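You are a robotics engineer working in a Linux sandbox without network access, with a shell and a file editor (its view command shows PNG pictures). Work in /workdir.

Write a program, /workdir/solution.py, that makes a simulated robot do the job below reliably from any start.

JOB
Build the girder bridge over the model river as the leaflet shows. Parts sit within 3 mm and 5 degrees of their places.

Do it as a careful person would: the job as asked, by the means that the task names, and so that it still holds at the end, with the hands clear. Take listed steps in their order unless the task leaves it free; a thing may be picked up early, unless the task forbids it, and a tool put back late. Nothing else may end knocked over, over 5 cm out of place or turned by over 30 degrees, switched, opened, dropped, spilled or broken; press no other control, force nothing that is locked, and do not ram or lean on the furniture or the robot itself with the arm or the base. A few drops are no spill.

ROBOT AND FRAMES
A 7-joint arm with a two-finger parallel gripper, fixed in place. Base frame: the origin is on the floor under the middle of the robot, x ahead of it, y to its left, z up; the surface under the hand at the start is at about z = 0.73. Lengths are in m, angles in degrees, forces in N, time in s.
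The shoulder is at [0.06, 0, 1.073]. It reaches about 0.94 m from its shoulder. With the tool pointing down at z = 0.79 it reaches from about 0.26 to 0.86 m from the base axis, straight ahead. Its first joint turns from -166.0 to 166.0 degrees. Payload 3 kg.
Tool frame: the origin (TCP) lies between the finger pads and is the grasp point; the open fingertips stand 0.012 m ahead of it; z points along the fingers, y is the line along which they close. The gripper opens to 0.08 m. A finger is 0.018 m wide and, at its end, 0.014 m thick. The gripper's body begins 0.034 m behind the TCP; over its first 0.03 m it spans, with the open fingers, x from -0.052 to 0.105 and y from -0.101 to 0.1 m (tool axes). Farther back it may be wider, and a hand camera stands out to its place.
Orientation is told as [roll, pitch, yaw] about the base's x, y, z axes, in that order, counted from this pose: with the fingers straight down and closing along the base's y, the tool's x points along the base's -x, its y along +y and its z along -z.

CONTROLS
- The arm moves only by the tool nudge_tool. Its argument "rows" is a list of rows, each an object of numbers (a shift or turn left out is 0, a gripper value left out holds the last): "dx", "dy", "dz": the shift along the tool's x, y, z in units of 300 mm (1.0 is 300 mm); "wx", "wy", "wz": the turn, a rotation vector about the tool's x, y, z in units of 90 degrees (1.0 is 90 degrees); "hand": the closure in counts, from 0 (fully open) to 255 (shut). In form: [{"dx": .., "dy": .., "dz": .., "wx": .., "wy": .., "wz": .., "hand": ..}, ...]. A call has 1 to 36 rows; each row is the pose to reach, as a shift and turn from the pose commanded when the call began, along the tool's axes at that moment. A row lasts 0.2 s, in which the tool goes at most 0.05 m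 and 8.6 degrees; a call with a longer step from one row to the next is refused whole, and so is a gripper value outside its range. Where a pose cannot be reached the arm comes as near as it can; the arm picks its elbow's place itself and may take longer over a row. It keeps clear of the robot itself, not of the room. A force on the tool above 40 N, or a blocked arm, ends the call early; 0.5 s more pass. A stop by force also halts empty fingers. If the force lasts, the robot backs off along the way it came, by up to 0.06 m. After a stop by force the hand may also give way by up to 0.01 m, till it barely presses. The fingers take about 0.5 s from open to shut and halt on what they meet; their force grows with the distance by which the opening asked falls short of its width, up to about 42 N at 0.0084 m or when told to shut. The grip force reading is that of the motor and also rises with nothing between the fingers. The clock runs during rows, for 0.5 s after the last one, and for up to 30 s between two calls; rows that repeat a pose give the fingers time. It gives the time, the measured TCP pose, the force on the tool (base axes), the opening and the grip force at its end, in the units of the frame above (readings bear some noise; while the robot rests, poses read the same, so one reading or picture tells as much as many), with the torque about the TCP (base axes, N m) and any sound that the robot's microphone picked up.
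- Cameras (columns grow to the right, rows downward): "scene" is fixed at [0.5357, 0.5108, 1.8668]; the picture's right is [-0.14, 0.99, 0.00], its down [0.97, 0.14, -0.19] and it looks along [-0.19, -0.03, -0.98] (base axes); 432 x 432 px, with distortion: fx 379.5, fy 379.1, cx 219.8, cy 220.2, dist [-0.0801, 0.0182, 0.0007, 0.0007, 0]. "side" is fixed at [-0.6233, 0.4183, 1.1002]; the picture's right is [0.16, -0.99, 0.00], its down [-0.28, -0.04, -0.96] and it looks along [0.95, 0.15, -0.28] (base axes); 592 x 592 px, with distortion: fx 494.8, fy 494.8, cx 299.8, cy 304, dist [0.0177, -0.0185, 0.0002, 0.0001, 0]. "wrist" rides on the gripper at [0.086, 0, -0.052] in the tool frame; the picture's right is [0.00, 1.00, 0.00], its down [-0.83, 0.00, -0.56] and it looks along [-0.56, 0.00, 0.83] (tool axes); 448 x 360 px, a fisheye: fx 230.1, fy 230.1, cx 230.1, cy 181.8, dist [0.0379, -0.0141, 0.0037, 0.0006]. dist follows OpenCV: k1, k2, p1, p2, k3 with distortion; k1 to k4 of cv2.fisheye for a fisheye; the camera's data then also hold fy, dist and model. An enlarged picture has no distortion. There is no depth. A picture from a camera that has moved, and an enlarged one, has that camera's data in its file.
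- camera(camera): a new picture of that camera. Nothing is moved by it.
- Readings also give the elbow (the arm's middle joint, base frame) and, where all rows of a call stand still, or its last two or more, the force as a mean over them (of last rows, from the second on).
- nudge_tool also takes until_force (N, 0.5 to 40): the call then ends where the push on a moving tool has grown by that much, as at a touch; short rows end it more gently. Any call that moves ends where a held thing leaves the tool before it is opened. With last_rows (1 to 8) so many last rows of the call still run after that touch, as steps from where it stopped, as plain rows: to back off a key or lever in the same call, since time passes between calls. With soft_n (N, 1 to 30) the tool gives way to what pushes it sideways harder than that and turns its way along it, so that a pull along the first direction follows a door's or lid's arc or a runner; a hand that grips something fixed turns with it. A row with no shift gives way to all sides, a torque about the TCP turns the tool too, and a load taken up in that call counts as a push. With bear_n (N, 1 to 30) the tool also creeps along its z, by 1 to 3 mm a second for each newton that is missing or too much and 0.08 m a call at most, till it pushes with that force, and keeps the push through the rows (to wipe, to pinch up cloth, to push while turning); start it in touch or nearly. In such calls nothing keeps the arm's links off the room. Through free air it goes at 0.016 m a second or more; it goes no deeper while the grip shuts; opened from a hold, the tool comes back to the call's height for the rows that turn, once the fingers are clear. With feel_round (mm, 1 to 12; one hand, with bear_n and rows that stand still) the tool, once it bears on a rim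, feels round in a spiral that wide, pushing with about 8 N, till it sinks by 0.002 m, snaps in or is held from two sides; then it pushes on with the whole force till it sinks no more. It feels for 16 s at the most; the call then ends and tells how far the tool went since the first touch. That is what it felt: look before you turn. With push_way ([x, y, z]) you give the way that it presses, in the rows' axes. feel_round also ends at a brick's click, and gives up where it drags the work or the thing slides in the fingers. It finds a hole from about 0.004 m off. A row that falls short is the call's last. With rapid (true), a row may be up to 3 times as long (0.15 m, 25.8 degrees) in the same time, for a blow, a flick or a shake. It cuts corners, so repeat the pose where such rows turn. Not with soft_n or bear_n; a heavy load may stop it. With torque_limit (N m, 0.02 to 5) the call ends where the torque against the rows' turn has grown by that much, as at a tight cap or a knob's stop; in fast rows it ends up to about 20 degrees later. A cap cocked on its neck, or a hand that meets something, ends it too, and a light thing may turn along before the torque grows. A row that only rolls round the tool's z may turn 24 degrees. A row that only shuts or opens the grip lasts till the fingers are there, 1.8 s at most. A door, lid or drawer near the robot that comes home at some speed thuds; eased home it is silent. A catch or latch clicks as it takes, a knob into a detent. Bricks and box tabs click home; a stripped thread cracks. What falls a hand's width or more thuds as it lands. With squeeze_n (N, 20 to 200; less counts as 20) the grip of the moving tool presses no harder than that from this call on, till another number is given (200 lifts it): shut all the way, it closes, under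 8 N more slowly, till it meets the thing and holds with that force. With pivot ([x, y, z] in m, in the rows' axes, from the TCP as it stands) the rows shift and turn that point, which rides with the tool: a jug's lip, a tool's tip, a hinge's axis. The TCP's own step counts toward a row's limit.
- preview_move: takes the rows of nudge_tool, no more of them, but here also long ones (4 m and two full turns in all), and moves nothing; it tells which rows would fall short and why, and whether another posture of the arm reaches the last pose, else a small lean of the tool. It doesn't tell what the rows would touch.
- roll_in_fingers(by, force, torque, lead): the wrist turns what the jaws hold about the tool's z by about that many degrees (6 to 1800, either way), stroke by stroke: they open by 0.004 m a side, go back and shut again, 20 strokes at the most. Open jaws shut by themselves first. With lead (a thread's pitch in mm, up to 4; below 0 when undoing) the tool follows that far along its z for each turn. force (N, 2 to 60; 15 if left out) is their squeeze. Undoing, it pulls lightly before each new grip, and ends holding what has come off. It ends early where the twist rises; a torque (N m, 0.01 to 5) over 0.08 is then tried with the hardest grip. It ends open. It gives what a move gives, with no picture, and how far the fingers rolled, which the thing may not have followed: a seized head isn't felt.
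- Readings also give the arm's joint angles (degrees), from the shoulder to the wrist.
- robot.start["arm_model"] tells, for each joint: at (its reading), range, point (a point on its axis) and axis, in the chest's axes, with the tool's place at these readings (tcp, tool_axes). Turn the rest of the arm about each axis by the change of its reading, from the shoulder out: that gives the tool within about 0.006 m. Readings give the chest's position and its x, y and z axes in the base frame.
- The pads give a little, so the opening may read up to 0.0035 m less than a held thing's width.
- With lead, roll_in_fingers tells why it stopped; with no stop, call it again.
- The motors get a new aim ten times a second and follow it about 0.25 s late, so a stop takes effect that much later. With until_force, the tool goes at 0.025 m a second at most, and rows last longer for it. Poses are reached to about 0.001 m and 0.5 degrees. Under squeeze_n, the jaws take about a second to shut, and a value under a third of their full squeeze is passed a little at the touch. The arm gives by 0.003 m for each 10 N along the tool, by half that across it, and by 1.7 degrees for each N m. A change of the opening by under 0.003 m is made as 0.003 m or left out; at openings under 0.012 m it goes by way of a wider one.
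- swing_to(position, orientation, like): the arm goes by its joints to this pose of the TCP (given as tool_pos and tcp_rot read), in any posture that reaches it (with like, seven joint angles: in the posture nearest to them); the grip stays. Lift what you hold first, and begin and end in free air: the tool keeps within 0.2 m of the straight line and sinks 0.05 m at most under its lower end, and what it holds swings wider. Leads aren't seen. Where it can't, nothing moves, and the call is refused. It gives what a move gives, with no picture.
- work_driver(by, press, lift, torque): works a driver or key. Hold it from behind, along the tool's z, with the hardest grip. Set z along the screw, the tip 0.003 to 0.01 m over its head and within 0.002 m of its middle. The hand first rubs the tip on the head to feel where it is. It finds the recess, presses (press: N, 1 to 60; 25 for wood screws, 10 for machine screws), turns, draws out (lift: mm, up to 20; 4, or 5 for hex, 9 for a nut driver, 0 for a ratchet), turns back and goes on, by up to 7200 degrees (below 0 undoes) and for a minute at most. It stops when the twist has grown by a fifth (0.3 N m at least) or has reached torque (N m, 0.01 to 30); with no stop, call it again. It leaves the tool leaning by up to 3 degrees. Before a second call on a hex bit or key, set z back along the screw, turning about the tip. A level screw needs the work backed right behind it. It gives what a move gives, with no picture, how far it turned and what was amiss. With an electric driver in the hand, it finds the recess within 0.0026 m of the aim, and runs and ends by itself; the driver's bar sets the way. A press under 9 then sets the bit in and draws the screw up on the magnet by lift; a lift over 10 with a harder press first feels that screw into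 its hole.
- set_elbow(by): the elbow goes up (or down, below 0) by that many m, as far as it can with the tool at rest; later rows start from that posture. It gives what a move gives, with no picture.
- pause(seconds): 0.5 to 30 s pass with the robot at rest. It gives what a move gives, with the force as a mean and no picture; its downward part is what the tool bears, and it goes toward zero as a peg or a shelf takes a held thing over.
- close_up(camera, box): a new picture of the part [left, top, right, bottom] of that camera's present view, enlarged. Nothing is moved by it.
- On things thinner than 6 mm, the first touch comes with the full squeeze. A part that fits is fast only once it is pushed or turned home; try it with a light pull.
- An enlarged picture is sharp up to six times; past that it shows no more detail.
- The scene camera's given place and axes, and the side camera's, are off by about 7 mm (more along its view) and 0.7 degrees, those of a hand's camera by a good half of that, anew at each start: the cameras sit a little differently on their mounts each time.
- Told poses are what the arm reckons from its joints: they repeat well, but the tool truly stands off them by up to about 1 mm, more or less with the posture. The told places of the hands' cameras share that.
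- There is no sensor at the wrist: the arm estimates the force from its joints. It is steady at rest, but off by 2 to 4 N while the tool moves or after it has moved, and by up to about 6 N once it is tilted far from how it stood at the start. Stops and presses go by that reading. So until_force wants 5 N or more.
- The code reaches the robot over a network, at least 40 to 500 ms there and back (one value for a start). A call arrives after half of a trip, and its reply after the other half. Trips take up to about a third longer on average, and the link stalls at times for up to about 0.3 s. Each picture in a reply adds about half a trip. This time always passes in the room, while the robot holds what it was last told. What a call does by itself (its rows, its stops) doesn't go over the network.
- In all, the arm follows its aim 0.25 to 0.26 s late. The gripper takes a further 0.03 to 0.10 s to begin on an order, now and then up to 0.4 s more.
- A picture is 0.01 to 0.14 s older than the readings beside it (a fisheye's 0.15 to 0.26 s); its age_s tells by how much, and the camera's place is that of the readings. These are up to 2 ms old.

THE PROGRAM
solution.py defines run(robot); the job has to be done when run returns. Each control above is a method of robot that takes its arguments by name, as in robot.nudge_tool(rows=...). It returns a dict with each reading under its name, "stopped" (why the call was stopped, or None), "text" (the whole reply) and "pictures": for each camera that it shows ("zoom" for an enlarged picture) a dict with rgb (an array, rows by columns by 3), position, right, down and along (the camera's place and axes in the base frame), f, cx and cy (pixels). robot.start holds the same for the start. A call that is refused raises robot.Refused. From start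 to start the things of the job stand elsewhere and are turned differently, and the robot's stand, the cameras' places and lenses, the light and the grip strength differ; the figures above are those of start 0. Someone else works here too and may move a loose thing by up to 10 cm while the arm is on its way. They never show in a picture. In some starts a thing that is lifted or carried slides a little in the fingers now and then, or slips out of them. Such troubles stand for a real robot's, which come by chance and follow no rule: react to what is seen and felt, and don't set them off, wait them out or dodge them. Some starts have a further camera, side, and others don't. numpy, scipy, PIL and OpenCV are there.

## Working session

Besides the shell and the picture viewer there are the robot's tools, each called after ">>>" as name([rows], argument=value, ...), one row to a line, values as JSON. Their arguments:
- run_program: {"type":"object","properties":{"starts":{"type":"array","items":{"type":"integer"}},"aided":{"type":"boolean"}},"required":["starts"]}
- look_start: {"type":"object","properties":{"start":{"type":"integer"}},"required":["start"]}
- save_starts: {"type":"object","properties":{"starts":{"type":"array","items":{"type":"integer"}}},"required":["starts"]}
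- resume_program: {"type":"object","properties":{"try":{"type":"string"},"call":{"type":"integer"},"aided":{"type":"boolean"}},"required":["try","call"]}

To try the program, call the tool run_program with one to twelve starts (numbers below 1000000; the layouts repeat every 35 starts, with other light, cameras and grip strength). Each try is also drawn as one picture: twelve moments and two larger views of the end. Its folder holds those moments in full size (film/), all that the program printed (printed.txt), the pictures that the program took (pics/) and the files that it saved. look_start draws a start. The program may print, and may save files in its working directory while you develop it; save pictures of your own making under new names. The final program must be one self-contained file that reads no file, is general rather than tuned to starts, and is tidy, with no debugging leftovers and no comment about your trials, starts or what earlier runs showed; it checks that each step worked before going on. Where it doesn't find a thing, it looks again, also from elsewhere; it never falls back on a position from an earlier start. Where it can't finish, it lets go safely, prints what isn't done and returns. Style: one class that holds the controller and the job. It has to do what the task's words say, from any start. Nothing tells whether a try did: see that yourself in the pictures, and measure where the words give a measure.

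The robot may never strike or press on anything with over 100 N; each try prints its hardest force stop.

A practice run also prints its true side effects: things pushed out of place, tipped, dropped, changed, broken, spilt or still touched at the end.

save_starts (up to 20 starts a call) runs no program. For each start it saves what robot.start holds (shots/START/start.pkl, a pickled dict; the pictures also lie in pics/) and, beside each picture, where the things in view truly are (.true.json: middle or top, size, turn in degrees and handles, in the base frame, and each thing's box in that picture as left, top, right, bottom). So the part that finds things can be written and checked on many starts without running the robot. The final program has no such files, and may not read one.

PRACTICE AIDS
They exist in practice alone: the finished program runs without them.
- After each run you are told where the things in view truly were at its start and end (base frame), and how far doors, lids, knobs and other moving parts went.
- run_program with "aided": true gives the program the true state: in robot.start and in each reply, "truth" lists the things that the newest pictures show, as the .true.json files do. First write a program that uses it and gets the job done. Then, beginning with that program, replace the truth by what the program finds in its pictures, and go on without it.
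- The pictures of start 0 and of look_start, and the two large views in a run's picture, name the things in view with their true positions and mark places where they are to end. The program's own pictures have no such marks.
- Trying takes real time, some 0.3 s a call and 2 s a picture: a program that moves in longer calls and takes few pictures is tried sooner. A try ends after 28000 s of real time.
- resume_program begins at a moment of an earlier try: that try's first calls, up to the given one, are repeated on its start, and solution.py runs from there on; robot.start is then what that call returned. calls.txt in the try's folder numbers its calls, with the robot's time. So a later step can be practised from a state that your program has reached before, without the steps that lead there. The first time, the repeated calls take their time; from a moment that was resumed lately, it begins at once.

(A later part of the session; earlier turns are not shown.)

```bash
cd /workdir; cat src/d_plan.py
```

```text
# ---------------------------------------------------------------- the hand and its room

TOOL_DOWN = np.diag([-1.0, 1.0, -1.0])
CAMERA = np.array([86.0, 0.0, -52.0])
FINGERTIP, PAD_HALF = 12.0, 9.0
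UPPER_ARM, FOREARM, LONGEST = 326.6, 392.8, 710.0


@cache
def make_hand(opening, with_camera=True):
    """The hand in the tool's frame, with the clearance that each of its blocks should keep."""
    inner = opening / 2
    fingers = mirrored(block(PAD_HALF, (inner, inner + 14), (-6.5, FINGERTIP)),
                       block(10.5, (inner + 1, inner + 20), (-15, -6.5)),
                       block(10.5, (inner + 3, inner + 27), (-34, -15)))
    body = [block(21, 101, (-100, -34)), block((-54, -21), 30, (-86, -48))]
    if with_camera:
        body += [block((76, 113), 13, (-88, -52)), block((21, 80), 13, (-105, -70)),
                 block(50, 100, (-150, -100)), block(62, 62, (-270, -150))]
    hand = make_solid(fingers + body)
    hand.margins = np.array([0.7] * 2 + [2.0] * 4 + [7.0] * len(body))
    return hand


def boxes_of(things):
    """Centres, axes and half sizes of the blocks of (solid, pose) pairs."""
    return (np.vstack([apply(pose, (solid.lows + solid.highs) / 2) for solid, pose in things]),
            np.array([pose[:3, :3] for solid, pose in things for _ in solid.lows]),
            np.vstack([(solid.highs - solid.lows) / 2 for solid, _ in things]))


def clearance(boxes, obstacles, enough=40.0):
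    """For each box, its distance from the nearest obstacle (at least); negative where they overlap."""
    offsets = np.einsum('bki,abk->abi', obstacles[1], boxes[0][:, None] - obstacles[0])
    rough = np.linalg.norm(np.maximum(abs(offsets) - obstacles[2], 0), axis=2)
    a, b = np.nonzero(rough - np.linalg.norm(boxes[2], axis=1)[:, None] < enough)
    axes = np.einsum('nki,nkj->nij', obstacles[1][b], boxes[1][a])
    own = np.broadcast_to(np.eye(3), axes.shape)
    other = axes.transpose(0, 2, 1)
    crossed = np.cross(own[:, :, None], other[:, None]).reshape(-1, 9, 3)
    ways = np.concatenate([own, other, unit(crossed + 1e-6)], axis=1)
    apart = (abs(ways @ offsets[a, b, :, None]) - abs(ways) @ obstacles[2][b, :, None]
             - abs(ways @ axes) @ boxes[2][a, :, None]).max((1, 2), initial=-np.inf)
    nearest = np.full(len(boxes[0]), enough)
    np.minimum.at(nearest, a, apart)
    return nearest


def room(hand, tools, obstacles):
    """How much more than its margins the hand keeps from the obstacles at these poses."""
    spare = clearance(boxes_of([(hand, tool) for tool in tools]), obstacles)
    return (spare.reshape(len(tools), -1) - hand.margins).min()


def risk(tool, opening, obstacles):
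    """A cost, up to 1, for fingers that would be stopped if the things stood a little otherwise than is thought."""
    aside = [frame(x * unit(tool[:3, 0] * (1, 1, 0))) @ tool for x in (2.5, -2.5)]
    return np.clip(-room(make_hand(opening + 5), aside, obstacles) / 2, 0, 1)


def twist_of(tools):
    """The wrist's twist against the arm, for one tool pose or many."""
    axes = (tools[..., :3, :3] @ TOOL_DOWN).T
    yaw = heading((axes[0, 0] + axes[1, 1], axes[0, 1] - axes[1, 0]))
    return wrap(heading((tools[..., :3, 3] - SHOULDER).T) - yaw + 45).T - 45


def posture(tool):
    """Splits a tool pose into its place, the wrist's twist and the tool's lean, as seen from the shoulder."""
    bearing, twist = heading(tool[:3, 3] - SHOULDER), twist_of(tool)
    lean = turn(Z, -bearing) @ tool @ frame(axes=TOOL_DOWN) @ turn(Z, twist)
    return np.r_[tool[:3, 3], twist, step_of(lean)[3:]]


def tool_at(values):
    """The inverse of posture()."""
    toward = frame(values[:3]) @ turn(Z, heading(values[:3] - SHOULDER))
    return toward @ turn(values[4:]) @ turn(Z, -values[3]) @ frame(axes=TOOL_DOWN)


def wrist_of(tools):
    """The places of the flange and of the wrist as seen from the shoulder, and the normal of the arm's plane."""
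    flange = tools[..., :3, 3] - 207 * tools[..., :3, 2] - SHOULDER
    side = unit(np.cross(Z, flange))
    return flange, flange - 88 * unit(np.cross(tools[..., :3, 2], side)), side


def within_reach(tool):
    """The tool pose, drawn toward the shoulder if the arm would have to straighten for it."""
    wrist = wrist_of(tool)[1]
    return frame(unit(wrist * (1, 1, 0)) * min(LONGEST - np.linalg.norm(wrist), 0)) @ tool


def strain(tools):
    """A cost for nearing the limits of the arm, or for bending the wrist so far back that it may flip over."""
    way, (flange, wrist, side) = tools[..., :3, 2], wrist_of(tools)
    stretch, radius = np.linalg.norm(wrist, axis=-1), np.linalg.norm(flange[..., :2], axis=-1)
    corner = np.arccos(np.minimum((stretch ** 2 + FOREARM ** 2 - UPPER_ARM ** 2) / (2 * stretch * FOREARM), 1))
    slope = np.arctan2(way[..., 2], (way * np.cross(side, Z)).sum(-1))
    sideways = np.arcsin(abs((way * side).sum(-1)))
    bend = np.degrees(np.arcsin(wrist[..., 2] / stretch) - corner - slope - 0.4 * sideways) - 12
    twist = abs(twist_of(tools) + 45)
    cost = np.maximum([(stretch - 685) / 12, (280 - radius) / 40, (twist - 110) / 25, -bend / 5], 0).sum(0)
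    beyond = (stretch > LONGEST) | (radius < 170) | (twist > 150) | (bend < -25) | (way[..., 2] > -0.45)
    return cost + 100 * beyond


def tool_by_joints(model, joints):
    """The tool's pose at these joint angles."""
    pose = shift(z=SHOULDER[2])
    for point, axis, angle in zip(model['point'], model['axis'], np.subtract(joints, model['at'])):
        pivot = frame(np.multiply(point, 1000))
        pose = pose @ pivot @ turn(axis, angle) @ inv(pivot)
    return pose @ frame(np.multiply(model['tcp'], 1000), Rotation.from_matrix(model['tool_axes']).as_matrix().T)


def blend(start, end, most_shift=45.0, most_turn=8.0, late=0):
    """Poses from one tool pose to another. The wrist turns the way its joint allows, late (1) or early (-1)."""
    first, last = posture(start), posture(end)
    count = 1
    while True:
        poses = [tool_at(first + (last - first) * np.repeat([share, share - late * share * (1 - share)], (3, 4)))
                 for share in np.linspace(0, 1, count + 1)]
        excess = np.max([np.divide(gap(a, b), (most_shift, most_turn)) for a, b in zip(poses, poses[1:])])
        if excess <= 1:
            return poses[1:]
        count = max(count + 1, int(count * excess))


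def rows_of(start, poses):
    """The poses as rows for the arm, with turns that run on past a half turn."""
    rows, last = [], np.zeros(3)
    for pose in poses:
        place, vector = np.split(step_of(inv(start) @ pose), 2)
        last = min(vector, vector - 360 * unit(vector), key=lambda option: np.linalg.norm(option - last))
        rows.append(dict(zip(('dx', 'dy', 'dz', 'wx', 'wy', 'wz'), np.r_[place / 300, last / 90].tolist())))
    return rows


def raised(tool, height):
    """The tool pose that much higher, with the pads staying in their planes."""
    way = Z - tool[2, 1] * tool[:3, 1]
    return frame(way * height / way[2]) @ tool


def backed(tool, distance):
    """The tool pose drawn back along the fingers."""
    return tool @ shift(z=-distance)


def slender(shape):
    return shape is GIRDER or shape is RAILING


def roll_of(pose):
    """How far a part is rolled about its length from standing upright."""
    return heading(pose[2, [2, 1]])


def grip_depths(shape, x, roll):
    """Where a rolled part offers flanks at this point of its length: their heights, and how far down the pads may go."""
    if shape is TRACK and roll == 0:
        # Between the railings, there is room to take it only by its rails.
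        return [(9, 5.4), (17.5, 4.6)]
    points = shape.vertices[(shape.lows[:, 0] < x + PAD_HALF) & (shape.highs[:, 0] > x - PAD_HALF)].reshape(-1, 3)
    _, spans, heights = apply(turn(X, roll), points).T
    flanks = heights[spans < spans.min() + 0.6], heights[spans > spans.max() - 0.6]
    if roll % 90:
        return [(min(flank.max() for flank in flanks), 9)]
    both = np.concatenate(flanks)
    return [(both.max(), 5.4 if shape is TRACK and roll % 180 == 0 else min(np.ptp(both) - 1.5, 20))]


def pad_contact(points):
    """Where the pads meet a part, given its edge points in the tool's frame, and whether they meet it broadly."""
    between, near = (points[(abs(points[:, 0]) < PAD_HALF + play) & (points[:, 2] < FINGERTIP + play)]
                     for play in (-0.9, 2))
    if len(between) < 4:
        return 0, 0, False
    low, high = between[:, 1].min(), between[:, 1].max()
    patches = [np.ptp(between[abs(between[:, 1] - side) < 0.6], axis=0).max() for side in (low, high)]
    return low, high, min(patches) > 8 and np.ptp(near[:, 1]) < high - low + 1.1


def grasps(shape, roll, slant=0):
    """Ways to grip a part that is rolled by this much: their costs, widths and tool poses in its frame.

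    At a multiple of 90 degrees the pads lie on its faces; otherwise they pinch two of its edges.
    A plate that leans by a further 'slant' is pinched by its top, and rises as the jaws close.
    """
    closing, up = turn(X, roll)[1:3, :3]
    pitches, cants = (0, 10, -10, 20, -20, *range(30, 61, 5), *range(-60, -29, 5)), (0, 5, -5, 10, -10)
    if slender(shape) and roll % 180:
        # The jaws don't square a plate by its edges, and the camera has to face it to tell how it hangs.
        pitches, cants = [pitch for pitch in pitches if pitch >= 0], (0,)
    cants = [(cant, turn(X, cant)) for cant in ((0,) if roll % 90 or slant else cants)]
    slanted = turn(X, -slant)
    half, options = shape.high[0], []
    for way, offset in product((1, -1), [x for x in range(-98, 99, 14) if abs(x) <= half - PAD_HALF]):
        along = np.cross(way * closing, -up)
        axes = frame(axes=np.array([along, way * closing, -up]).T)
        holds = [(top, depth, short) for top, depth in grip_depths(shape, offset * along[0], roll)
                 for short in np.arange(0, min(depth - 2.9, 8), 2.5)]
        for pitch, (top, depth, short) in product(pitches, holds):
            lean = turn(Y, pitch)
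            drop = FINGERTIP * lean[2, 2] + PAD_HALF * abs(lean[2, 0])
            pose = frame(offset * along + up * (top - depth + short + drop)) @ axes @ lean
            low, high, sure = pad_contact(apply(inv(pose), shape.points))
            cost = (abs(offset) / 35 + max(pitch, -1.4 * pitch) / (2 * min(depth, 15)) + 6 * short / depth
                    + 4 * (not sure))
            # The camera has to see the held part well, and of a plain railing also the face of its end.
            cost += max(35 + offset - half, 0) / 8
            eye = abs(apply(pose, CAMERA)) - shape.high
            if shape is RAILING and roll == 0:
                cost += max(27 - heading(eye[[2, 0]]), 0) / 3 + abs(pitch) / 20
            elif shape is GIRDER and roll == 0:
                cost += max(26 - eye[2], 0) / 4
            pivot = frame(up * (top - (depth - short) / 2))
            pose = pivot @ slanted @ inv(pivot) @ pose @ shift(y=(low + high) / 2)
            width = (high - low + (depth - short) * abs(slanted[1, 2])) / slanted[1, 1]
            options += [(cost + abs(cant) / 4, round(width, 1), pose @ tilt) for cant, tilt in cants]
    return [np.array(column) for column in zip(*[option for option in options if 3 < option[1] < 72])]
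```

```bash
cd /workdir; sed -n 1,420p src/e_main.py
```

```text
# ---------------------------------------------------------------- the job

def across(x, z):
    return shift(x, 0, z) @ turn(Z, 90)


# The leaflet's steps: each part with its place on the base and the depth to which it engages.
STEPS = [Record(shape=shape, place=place, depth=depth) for shape, places, depth in (
    (PIER, [across(x, 15) for x in (-85, 85)], 9),
    (CAP, [across(x, 61) for x in (-85, 85)], 9),
    (GIRDER, [shift(0, y, 65) for y in (-30, 30)], 13),
    (BEAM, [across(x, 90) for x in (-96, 96, -32, 32)], 13),
    (TRACK, [shift(0, 0, 99)], 11),
    (RAILING, [shift(0, y, 100) for y in (-45, 45)], 10)) for place in places]
DECK = assembly([(step.shape, step.place) for step in STEPS if step.shape is BEAM or step.shape is TRACK])
KINDS = (PIER, CAP, GIRDER, BEAM, TRACK, RAILING)
HALF_TURNS = (np.eye(4), turn(Z, 180))
HOLDERS = {GIRDER.name: shift(0, 116, 8), RAILING.name: shift(0, 74, 9)}

# Parts of the wrist camera's view.
WIDE, MIDDLE, NEAR = [30, 10, 430, 300], [110, 10, 350, 250], [70, 10, 390, 290]

SAFE_LEVEL = TABLE + 75
TOPS = TABLE + np.array([0.4, 8.4, 15.4])
TOUCH = 7.0
MOST_TROUBLES = 14

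# Ways for a part to lie: its roll, its pitch and the height of its lowest point over the table.
EVERYDAY_RESTS = [(0, 0, 6), (90, 0, 4), (12, 0, 1), (0, 12, 1)]
FALLEN_RESTS = [*product(range(0, 181, 30), (0, 15, -15, 40, -40), (2, 15)), (0, 90, 6), (0, 70, 4), (90, 70, 4)]
PERCHED_RESTS = [*product(range(0, 181, 45), (0, 15, -15), range(30, 121, 15)),
                 *product(range(0, 181, 45), (35, -35, 60, -60), (15, 35, 60))]


def board_under(girder):
    """The board that holds a girder along its far side."""
    options = [levelled(girder) @ half @ shift(y=-116) for half in HALF_TURNS]
    return min(options, key=lambda pose: np.linalg.norm(pose[:3, 3] - SHOULDER))


def settled(shape, pose):
    """The pose of a part made level on the top that it seems to rest on, or None if it doesn't."""
    up = np.round(pose[2, :3])
    height = apply(pose, shape.middle)[2] - abs(up) @ (shape.high - shape.middle)
    level = min(TOPS, key=lambda top: abs(top - height))
    if abs(level - height) > 3.5 or unit(up) @ pose[2, :3] < np.cos(np.radians(3.5)) or abs(up).sum() != 1:
        return None
    middle = frame(apply(pose, shape.middle))
    return middle @ shift(z=level - height) @ turn(np.degrees(np.cross(pose[:3, :3] @ up, Z))) @ inv(middle) @ pose


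def squared(pose, grasp):
    """A part's pose in the tool's frame once the jaws have squared and centred it."""
    pose = turn(np.degrees(np.cross(pose[:3, :3] @ np.round(grasp[:3, 1]), Y))) @ pose
    return shift(y=-apply(pose, grasp[:3, 3])[1]) @ pose


class BridgeBuilder:
    """Moves the arm, keeps track of where everything is, and builds the bridge."""

    def __init__(self, robot):
        self.robot = robot
        self.offset = np.eye(4)
        self.note(robot.start)
        self.camera_on_hand = inv(self.tool) @ camera_of(robot.start['pictures']['wrist'])
        self.mount = np.eye(4)
        self.base = None
        self.boards, self.room_things = [], [(TABLE_TOP, shift(z=TABLE))]
        self.loose, self.built, self.pending = [], [], list(STEPS)
        self.held = None
        self.focus = self.tool
        self.dead_ends = []
        self.chance = np.random.default_rng(0)

    # ------------------------------------------------------------ what is known

    def note(self, reply):
        axes = Rotation.from_euler('xyz', reply['tcp_rot'], degrees=True).as_matrix() @ TOOL_DOWN
        self.tool = frame(np.multiply(reply['tool_pos'], 1000), axes) @ self.offset
        self.opening = reply['width'] * 1000
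        self.joints = np.array(reply['joint angles'])
        return reply

    def bridge(self):
        if self.base is None:
            return []
        return [(BASE, self.base)] + [(step.shape, self.base @ step.place) for step in self.built]

    def fixtures(self):
        return self.bridge() + [(BOARD, pose) for pose in self.boards]

    def things(self, but=None):
        """Everything on the table, as (shape, pose) pairs."""
        return self.fixtures() + [(part.shape, part.pose) for part in without(self.loose, but)]

    def obstacles(self, but=None):
        return boxes_of(self.things(but) + self.room_things)

    def missing(self, shape, score=0.0):
        """How many parts of a kind are still needed, and not found with at least this score."""
        return (sum(step.shape is shape for step in self.pending)
                - sum(part.shape is shape and part.score >= score for part in self.loose))

    def missing_kinds(self):
        return [shape for shape in KINDS if self.missing(shape, 0.48) > 0]

    def holders(self, shape):
        return [board @ HOLDERS[shape.name] for board in self.boards if shape.name in HOLDERS]

    def seats(self, shape):
        """The places where a part of this kind reaches into a holder or into the bridge."""
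        return self.holders(shape) + [self.base @ step.place for step in self.pending if step.shape is shape]

    def load(self, tool):
        return [(self.held.shape, tool @ self.held.pose)] if self.held else []

    # ------------------------------------------------------------ moving

    def follow(self, poses, opening=None, **options):
        """Moves the tool through the poses; gives the reason if it was stopped."""
        stopped = None
        while poses and not stopped:
            rows, poses = rows_of(self.tool, poses[:24]), poses[24:]
            if opening is not None:
                rows[0]['hand'] = float(np.clip(255 * (1 - opening / 80), 0, 255))
            stopped = self.note(self.robot.nudge_tool(rows=rows, **options))['stopped']
            if poses and np.any(np.greater(gap(self.tool, poses[0]), (49, 8.5))):
                poses = blend(self.tool, poses[0]) + poses[1:]
        if self.held and (self.opening < 2.5 or 'left the tool' in (stopped or '')):
            name, self.held, self.focus = self.held.shape.name, None, self.tool
            raise RuntimeError(f'the {name} has slipped from the fingers')
        return stopped

    def go(self, poses, opening=None):
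        """A move through free air, which has to arrive."""
        stopped = self.follow(poses + poses[-1:], opening)
        if abs(self.joints[2]) > 30 and not stopped and not strain(self.tool):
            self.note(self.robot.set_elbow(by=0.1))
        if not stopped and 3 < gap(self.tool, poses[-1])[0] < 30:
            stopped = self.follow(blend(self.tool, poses[-1], 15, 4) + poses[-1:])
        distance, angle = gap(self.tool, poses[-1])
        if stopped or distance > 5 or angle > 3:
            raise RuntimeError(stopped or 'the arm fell short of its aim')

    def feel_to(self, tool):
        """A slow move that ends at a touch; gives the height that was left to go."""
        self.follow(blend(self.tool, tool, 10, 2), until_force=TOUCH)
        return self.tool[2, 3] - tool[2, 3]

    def lowest(self, tool):
        """The height of the lowest point of the hand and of what it holds."""
        centres, axes, halves = boxes_of([(make_hand(self.opening), tool)] + self.load(tool))
        return (centres[:, 2] - (abs(axes[:, 2]) * halves).sum(1)).min()

    def above(self, tool, level=SAFE_LEVEL):
        """The tool pose raised until nothing of the hand or its load is below the level."""
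        return raised(tool, max(level - self.lowest(tool), 0))

    def headroom(self, tool, hand, obstacles):
        """How much the tool has to be raised to pass over the things, and what room it lacks even then."""
        margin = 12 + self.held.shape.high[0] / 10 if self.held else 0
        least = max((TABLE + 22 + margin if self.held else SAFE_LEVEL) - self.lowest(tool), 0)
        options = []
        for height in least + np.arange(0, 260, 8):
            pose = raised(tool, height)
            spare = room(hand, [pose], obstacles) - (8 if self.held else 15)
            for shape, carried in self.load(pose):
                # A part that hangs on its end may slide down a long way before it leaves the fingers.
                sag = max(apply(carried, shape.vertices)[..., 2].max() - pose[2, 3] - margin, 0)
                boxes = boxes_of([(shape, carried), (shape, shift(z=-sag) @ carried)])
                spare = min(spare, clearance(boxes, obstacles).min() - margin)
            options.append((height, max(-spare, 0)))
            if spare >= 0:
                break
        return min(options, key=lambda option: option[0] / 40 + option[1])

    def untangle(self):
        """Turns a wrist that has flipped over back again, high above the table."""
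        self.follow(blend(self.tool, self.above(self.tool, TABLE + 170), 20))
        for share in (0.8, 0):
            roll, twist = share * self.joints[4], share * (self.joints[6] + 45) - 45
            goal = np.array([heading(self.base[:3, 3] - SHOULDER), -30, 0, 150, roll, 45, twist])
            steps = np.linspace(self.joints, goal, int(abs(goal - self.joints).sum() / 6) + 2)
            self.follow([tool_by_joints(self.robot.start['arm_model'], joints) for joints in steps])

    def travel(self, goal, opening=None):
        """Goes to a pose, or as little above it as the things allow, on a low way that clears them."""
        if abs(self.joints[4]) > 115:
            self.untangle()
        obstacles, hand = self.obstacles(), make_hand(round(max(self.opening, opening or 0)))
        routes = []
        for late in (0, 1, -1):
            poses = [self.tool] + [within_reach(pose) for pose in blend(self.tool, goal, 32, 7.5, late)]
            heights, lacks = np.array([self.headroom(pose, hand, obstacles) for pose in poses]).T
            routes.append((lacks.max() + lacks.mean(), poses, heights))
            if lacks.max() < 2:
                break
        _, poses, heights = min(routes, key=lambda route: route[0])
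        rank = np.arange(len(poses))
        ramps = heights - 25 * np.maximum(abs(rank - rank[:, None]) - 1, 0)
        corners = [raised(pose, height) for pose, height in zip(poses, ramps.max(1))]
        corners = [self.tool, corners[0], *corners, raised(poses[-1], heights[-1])]
        self.go([pose for start, end in zip(corners, corners[1:]) for pose in blend(start, end)], opening)

    def reachable(self, tools):
        """Asks the arm whether it could pass through these poses in turn."""
        poses = [pose for start, end in zip([self.tool] + tools, tools) for pose in blend(start, end, 400, 60)]
        return not self.robot.preview_move(rows=rows_of(self.tool, poses)).get('would fall short')

    # ------------------------------------------------------------ looking

    def photograph(self, box):
        view = make_view(self.robot.close_up(camera='wrist', box=box)['pictures']['zoom'], self.mount)
        reading, self.tool = self.tool @ inv(self.offset), view.told @ inv(self.camera_on_hand)
        self.offset = inv(reading) @ self.tool
        view.hand = [(make_hand(self.opening, with_camera=False), self.tool)]
        return view

    def magnify(self, point):
        """A much enlarged picture of a point, from where the hand is."""
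        lens, ray = self.robot.start['pictures']['wrist'], unit(apply(inv(self.tool @ self.camera_on_hand), point))
        pixel = (lens['cx'], lens['cy']) + lens['f'] * np.arccos(ray[2]) * unit(ray[:2])
        middle = np.clip(pixel, 65, np.subtract(lens['rgb'].shape[1::-1], 65)).astype(int)
        return self.photograph([*(middle - 65).tolist(), *(middle + 65).tolist()])

    def best_viewpoint(self, options):
        """Out of (cost, tool pose) pairs, the cheapest pose that the arm can reach."""
        for cost, tool in sorted(options, key=lambda option: option[0])[:8]:
            if cost < 25 and self.reachable([tool]):
                return tool
        raise RuntimeError('the camera cannot be brought to look there')

    def look(self, target, distance, twist=0, lean=0, apart=0):
        """Pictures a point from above: by choice with this twist and lean, and this far from the last viewpoint."""
        obstacles, options = self.obstacles(), []
        for turned, leaned in product((0, 30, -30, 60, -60, 100, -100, 140, -140, 180), (0, 12, -12, 24, -24, 36, 48)):
            axes = (tool_at(np.r_[target, twist + turned, 0, 0, 0]) @ turn(Y, 21 - lean - leaned))[:3, :3]
            tool = frame(target - axes @ (CAMERA + distance * unit(np.array([-0.385, 0, 1]))), axes)
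            cramped = max(20 - room(make_hand(80), [tool], obstacles), 0) + max(SAFE_LEVEL - self.lowest(tool), 0)
            alike = max(apart - np.linalg.norm(apply(tool, CAMERA) - apply(self.tool, CAMERA)), 0)
            options.append((strain(tool) + cramped + alike / 15 + abs(turned) / 100 + abs(leaned) / 12, tool))
        self.travel(self.best_viewpoint(options), 80)
        return self.photograph(MIDDLE)

    def look_twice(self, point, distance=400):
        target = np.r_[point[:2], TABLE]
        return [self.look(target, distance, lean=22), self.look(target, distance, apart=0.35 * distance)]

    def look_aside(self, tool, opening=None):
        """A close picture of the place of a grasp, from an angle that shows the flank of the part."""
        obstacles, hand = self.obstacles(), make_hand(80)
        options = []
        for roll, pitch, yaw in product((28, -28), (0, 12, -12, 24, -24), (0, 30, -30)):
            pose = within_reach(self.above(backed(tool @ turn(tool[2, :3], yaw) @ turn(Y, pitch) @ turn(X, roll), 85)))
            options.append((strain(pose) + (abs(pitch) + abs(yaw)) / 20 - room(hand, [pose], obstacles) / 10, pose))
        self.travel(self.best_viewpoint(options), opening)
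        return self.photograph(NEAR)

    def look_closely(self, tool, opening=None):
        """Two close pictures of the place of a grasp: from the side, then along the fingers."""
        aside = self.look_aside(tool, opening)
        self.travel(self.above(backed(tool, 55)))
        return [aside, self.photograph(NEAR)]

    def overlook(self, point, farthest):
        """A wide picture from high up, taken on the way from the shoulder to a point."""
        toward = (point - SHOULDER) * (1, 1, 0)
        spot = SHOULDER + unit(toward) * min(max(np.linalg.norm(toward) - 20, 400), farthest)
        self.travel(self.above(tool_at(np.r_[spot, 0, 0, 8, 0]), TABLE + 330), 80)
        return self.photograph(WIDE)

    def glances(self, view):
        """A picture, and then as many more to the left and the right as are asked for."""
        ahead = self.tool[:3, 3] - SHOULDER
        yield view
        for angle in (0, 30, -30, 60, -60):
            yield self.overlook(SHOULDER + apply(turn(Z, angle), ahead), 450)

    def find_base(self, first):
        for view in self.glances(first):
            for found in detect([view], BASE, [shift(z=TABLE)], self.tool[:3, 3], 700, 5, doubt=(20, 20, 8, 1, 1, 10)):
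                if found.score > (0.2 if self.built else 0.4):
                    halves = [levelled(found.pose) @ half for half in HALF_TURNS]
                    return min(halves, key=lambda pose: gap(pose, self.tool if self.base is None else self.base)[1])
        raise RuntimeError('the base is nowhere to be seen')

    def find_leaflet(self, view):
        """The leaflet, which leans away from the robot, or None."""
        for found in detect([view], LEAFLET, [shift(z=TABLE) @ LEAFLET_LEAN], self.tool[:3, 3], 800, 8,
                            doubt=(30, 30, 15, 0.5, 0.5, 10)):
            if found.score > 0.3 and found.pose[:2, 1] @ (found.pose[:3, 3] - SHOULDER)[:2] > 0:
                return levelled(found.pose) @ LEAFLET_LEAN
        return None

    def find_boards(self, first):
        """Finds the two boards by the girders that stand along their far sides."""
        for view in self.glances(first):
            for girder in detect([view], GIRDER, [shift(z=TABLE + 8)], self.base[:3, 3], 600, 4, 6, LYING):
                board = board_under(girder.pose)
                if girder.score > 0.15 and all(gap(board, pose)[0] > 250 for pose in self.boards + [self.base]):
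                    self.boards.append(board)
            if len(self.boards) >= 2:
                break
        self.boards = sorted(self.boards[:2], key=lambda pose: -heading(pose[:3, 3] - SHOULDER))

    def survey(self):
        """Finds the base, the leaflet, the boards, the wall and the parts."""
        size = len(self.robot.start['pictures']['scene']['rgb'])
        scene = make_view(self.robot.close_up(camera='scene', box=[0, 0, size, size])['pictures']['zoom'])
        leaflet = self.find_leaflet(scene)
        self.base = self.find_base(scene)
        overview = self.overlook(self.base[:3, 3], 600)
        self.base = self.find_base(overview)
        leaflet = self.find_leaflet(overview) if leaflet is None else leaflet
        if leaflet is not None:
            self.room_things.append((LEAFLET, fit(LEAFLET, leaflet, [overview], (15, 15, 1, 0.5, 0.5, 1.5), 15).pose))
        self.calibrate(overview)
        self.find_boards(overview)
        surveyed = [self.survey_board(index) for index in range(len(self.boards))]
        kinds = self.missing_kinds()
        for views, centre in surveyed:
            self.take_stock(views, centre, 260, kinds, EVERYDAY_RESTS)
        for _, centre in surveyed:
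            if any(self.missing(shape, 0.3) > 0 for shape in KINDS):
                self.rescan(centre, 200)

    def calibrate(self, overview):
        """Learns how the camera truly sits on the hand, from views of the base with the wrist turned."""
        views = [overview]
        for twist, lean in ((50, 15), (-45, -10), (-135, 20)):
            views.append(self.look(apply(self.base, BASE.middle), 250, twist, lean))
            for view in views:
                view.camera = view.told @ self.mount
            result = fit(BASE, levelled(self.base), views, ON_TABLE, 8, mount_doubt=(4, 4, 6, 0.5, 0.5, 0.5))
            self.base, self.mount = result.pose, result.mount
        if result.match < 0.3:
            raise RuntimeError('the base looks different from view to view')

    def survey_board(self, index):
        """Measures a board, what stands in its holders and the wall beside it; gives the pictures and their centre."""
        board = self.boards[index]
        centre = apply(board, np.array([0, -30, 0]))
        views = self.look_twice(centre)
        for girder in detect(views, GIRDER, [shift(z=TABLE + 8)], apply(board, 116 * Y), 50, count=1)[:1]:
            board = board_under(girder.pose)
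        board = self.boards[index] = fit(BOARD, board, views, (1, 1, 0.3, 0.1, 0.1, 0.3), 1.5).pose
        wall = find_wall(self.photograph(WIDE), board, np.sign(board[:3, 0] @ (board[:3, 3] - self.base[:3, 3])))
        if wall is not None:
            self.room_things.append((WALL, wall))
        self.take_stock(views, centre, 260)
        return views, centre

    def take_stock(self, views, centre, reach, kinds=(), rests=()):
        """Brings the list of loose parts up to date with pictures of the things around a centre."""
        fixtures, found = self.fixtures(), []
        ground = boxes_of(self.room_things[:1] + [(BOARD, pose) for pose in self.boards])
        for part in self.loose:
            again = best_fit(part.shape, [part.pose], views, UNMOVED, others=fixtures)
            found.append(again if np.linalg.norm(part.pose[:2, 3] - centre[:2]) < reach and again.count > 60 else part)
        for shape, holder in [(shape, holder) for shape in KINDS for holder in self.holders(shape)]:
            part = best_fit(shape, [holder], views, UNMOVED, others=fixtures)
            if part.score > 0.2 and part.count > 150:
                part.score, part.merit = part.score + 0.3, part.merit + 0.05
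                found.append(part)
        for shape in kinds:
            poses = [resting(shape, roll, pitch, TABLE + height) for roll, pitch, height in rests]
            fits = detect(views, shape, poses, centre, reach, others=fixtures)
            for part in [polish(one, views, fixtures) for one in fits[:3]] + fits[3:]:
                # From afar, shadows make a part seem to have sunk into what it rests on.
                depth = -clearance(boxes_of([(shape, part.pose)]), ground).min()
                part.pose = shift(z=np.clip(depth - 3, 0, 5)) @ part.pose
                found.append(part)
        for step in self.pending[:2] if kinds else []:
            starts = [self.base @ step.place @ shift(x, 0, 3) for x in (0, 9, -9, 18, -18)]
            found.append(best_fit(step.shape, starts, views, LYING, (2, 5), others=fixtures))
        self.loose = []
        for part in sorted(found, key=lambda part: -part.merit):
            contact = clearance(boxes_of([(part.shape, part.pose)]), self.obstacles()).min()
            sunk = any(gap(part.pose, seat)[0] < 10 for seat in self.seats(part.shape))
            if part.score > 0.26 and self.missing(part.shape) > 0 and (sunk or -4.5 < contact < 5) and all(
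                    gap(part.pose, other.pose)[0] > 8 for other in self.loose if other.shape is part.shape):
                self.loose.append(part)

    def search(self, shape):
        """Looks for a part that is missing: where the hand last worked, then all over the table."""
        toward = self.base[:3, 3] - SHOULDER
        spots = [pose[:3, 3] for pose in [*self.boards, self.base, self.focus]]
        for spot in spots + [SHOULDER + apply(turn(Z, angle), toward) for angle in (25, -25, 55, -55)]:
            self.rescan(spot, 200)
            if any(part.shape is shape for part in self.loose):
                return
        raise RuntimeError(f'no {shape.name} is to be seen')

    def rescan(self, spot, reach):
        """Looks again at the things around a spot, where parts may have come to lie in any way."""
        views = self.look_twice(spot, 340)
        from_bridge = np.linalg.norm(spot[:2] - self.base[:2, 3])
        if from_bridge < 240:
            self.inspect(views if from_bridge < 60 else self.look_twice(self.base[:3, 3], 340))
        self.take_stock(views, spot, reach)
        for rests in (EVERYDAY_RESTS, FALLEN_RESTS, PERCHED_RESTS)[:3 if from_bridge < 240 else 2]:
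            self.take_stock(views, spot, reach, self.missing_kinds(), rests)

    def check_base(self, views):
        """Measures where the base stands, by all that is built on it."""
        whole = assembly([(BASE, np.eye(4))] + [(step.shape, step.place) for step in self.built])
        starts = [(0, 0, 0, 1.5), (0, 0, 0, 4), (2.5, 0, 0, 2), (-2.5, 0, 0, 2), (0, 2.5, 0, 2), (0, -2.5, 0, 2),
                  (0, 0, 1, 2), (0, 0, -1, 2)]
        result = max((fit(whole, levelled(self.base) @ shift(x, y) @ turn(Z, angle), views, ON_TABLE, spread,
                          others=self.load(self.tool)) for x, y, angle, spread in starts), key=lambda one: one.match)
        if result.match > 0.3:
            self.base = result.pose
        return result.match > 0.3

    def sway(self, views):
        """The shift that would centre the deck over the base, from which play and leaning girders let it wander."""
        starts, places = [(0, 0), (2, 0), (-2, 0), (0, 2), (0, -2), (0, 4), (0, -4)], []
        for shape, names in ((BASE, [BASE.name]), (DECK, [BEAM.name, TRACK.name])):
            others = [thing for thing in self.bridge() + self.load(self.tool) if thing[0].name not in names]
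            result = max((fit(shape, self.base @ shift(x, y), views, (3, 3, 0.5, 0.05, 0.05, 0.2), 1.5, self.base, others)
```

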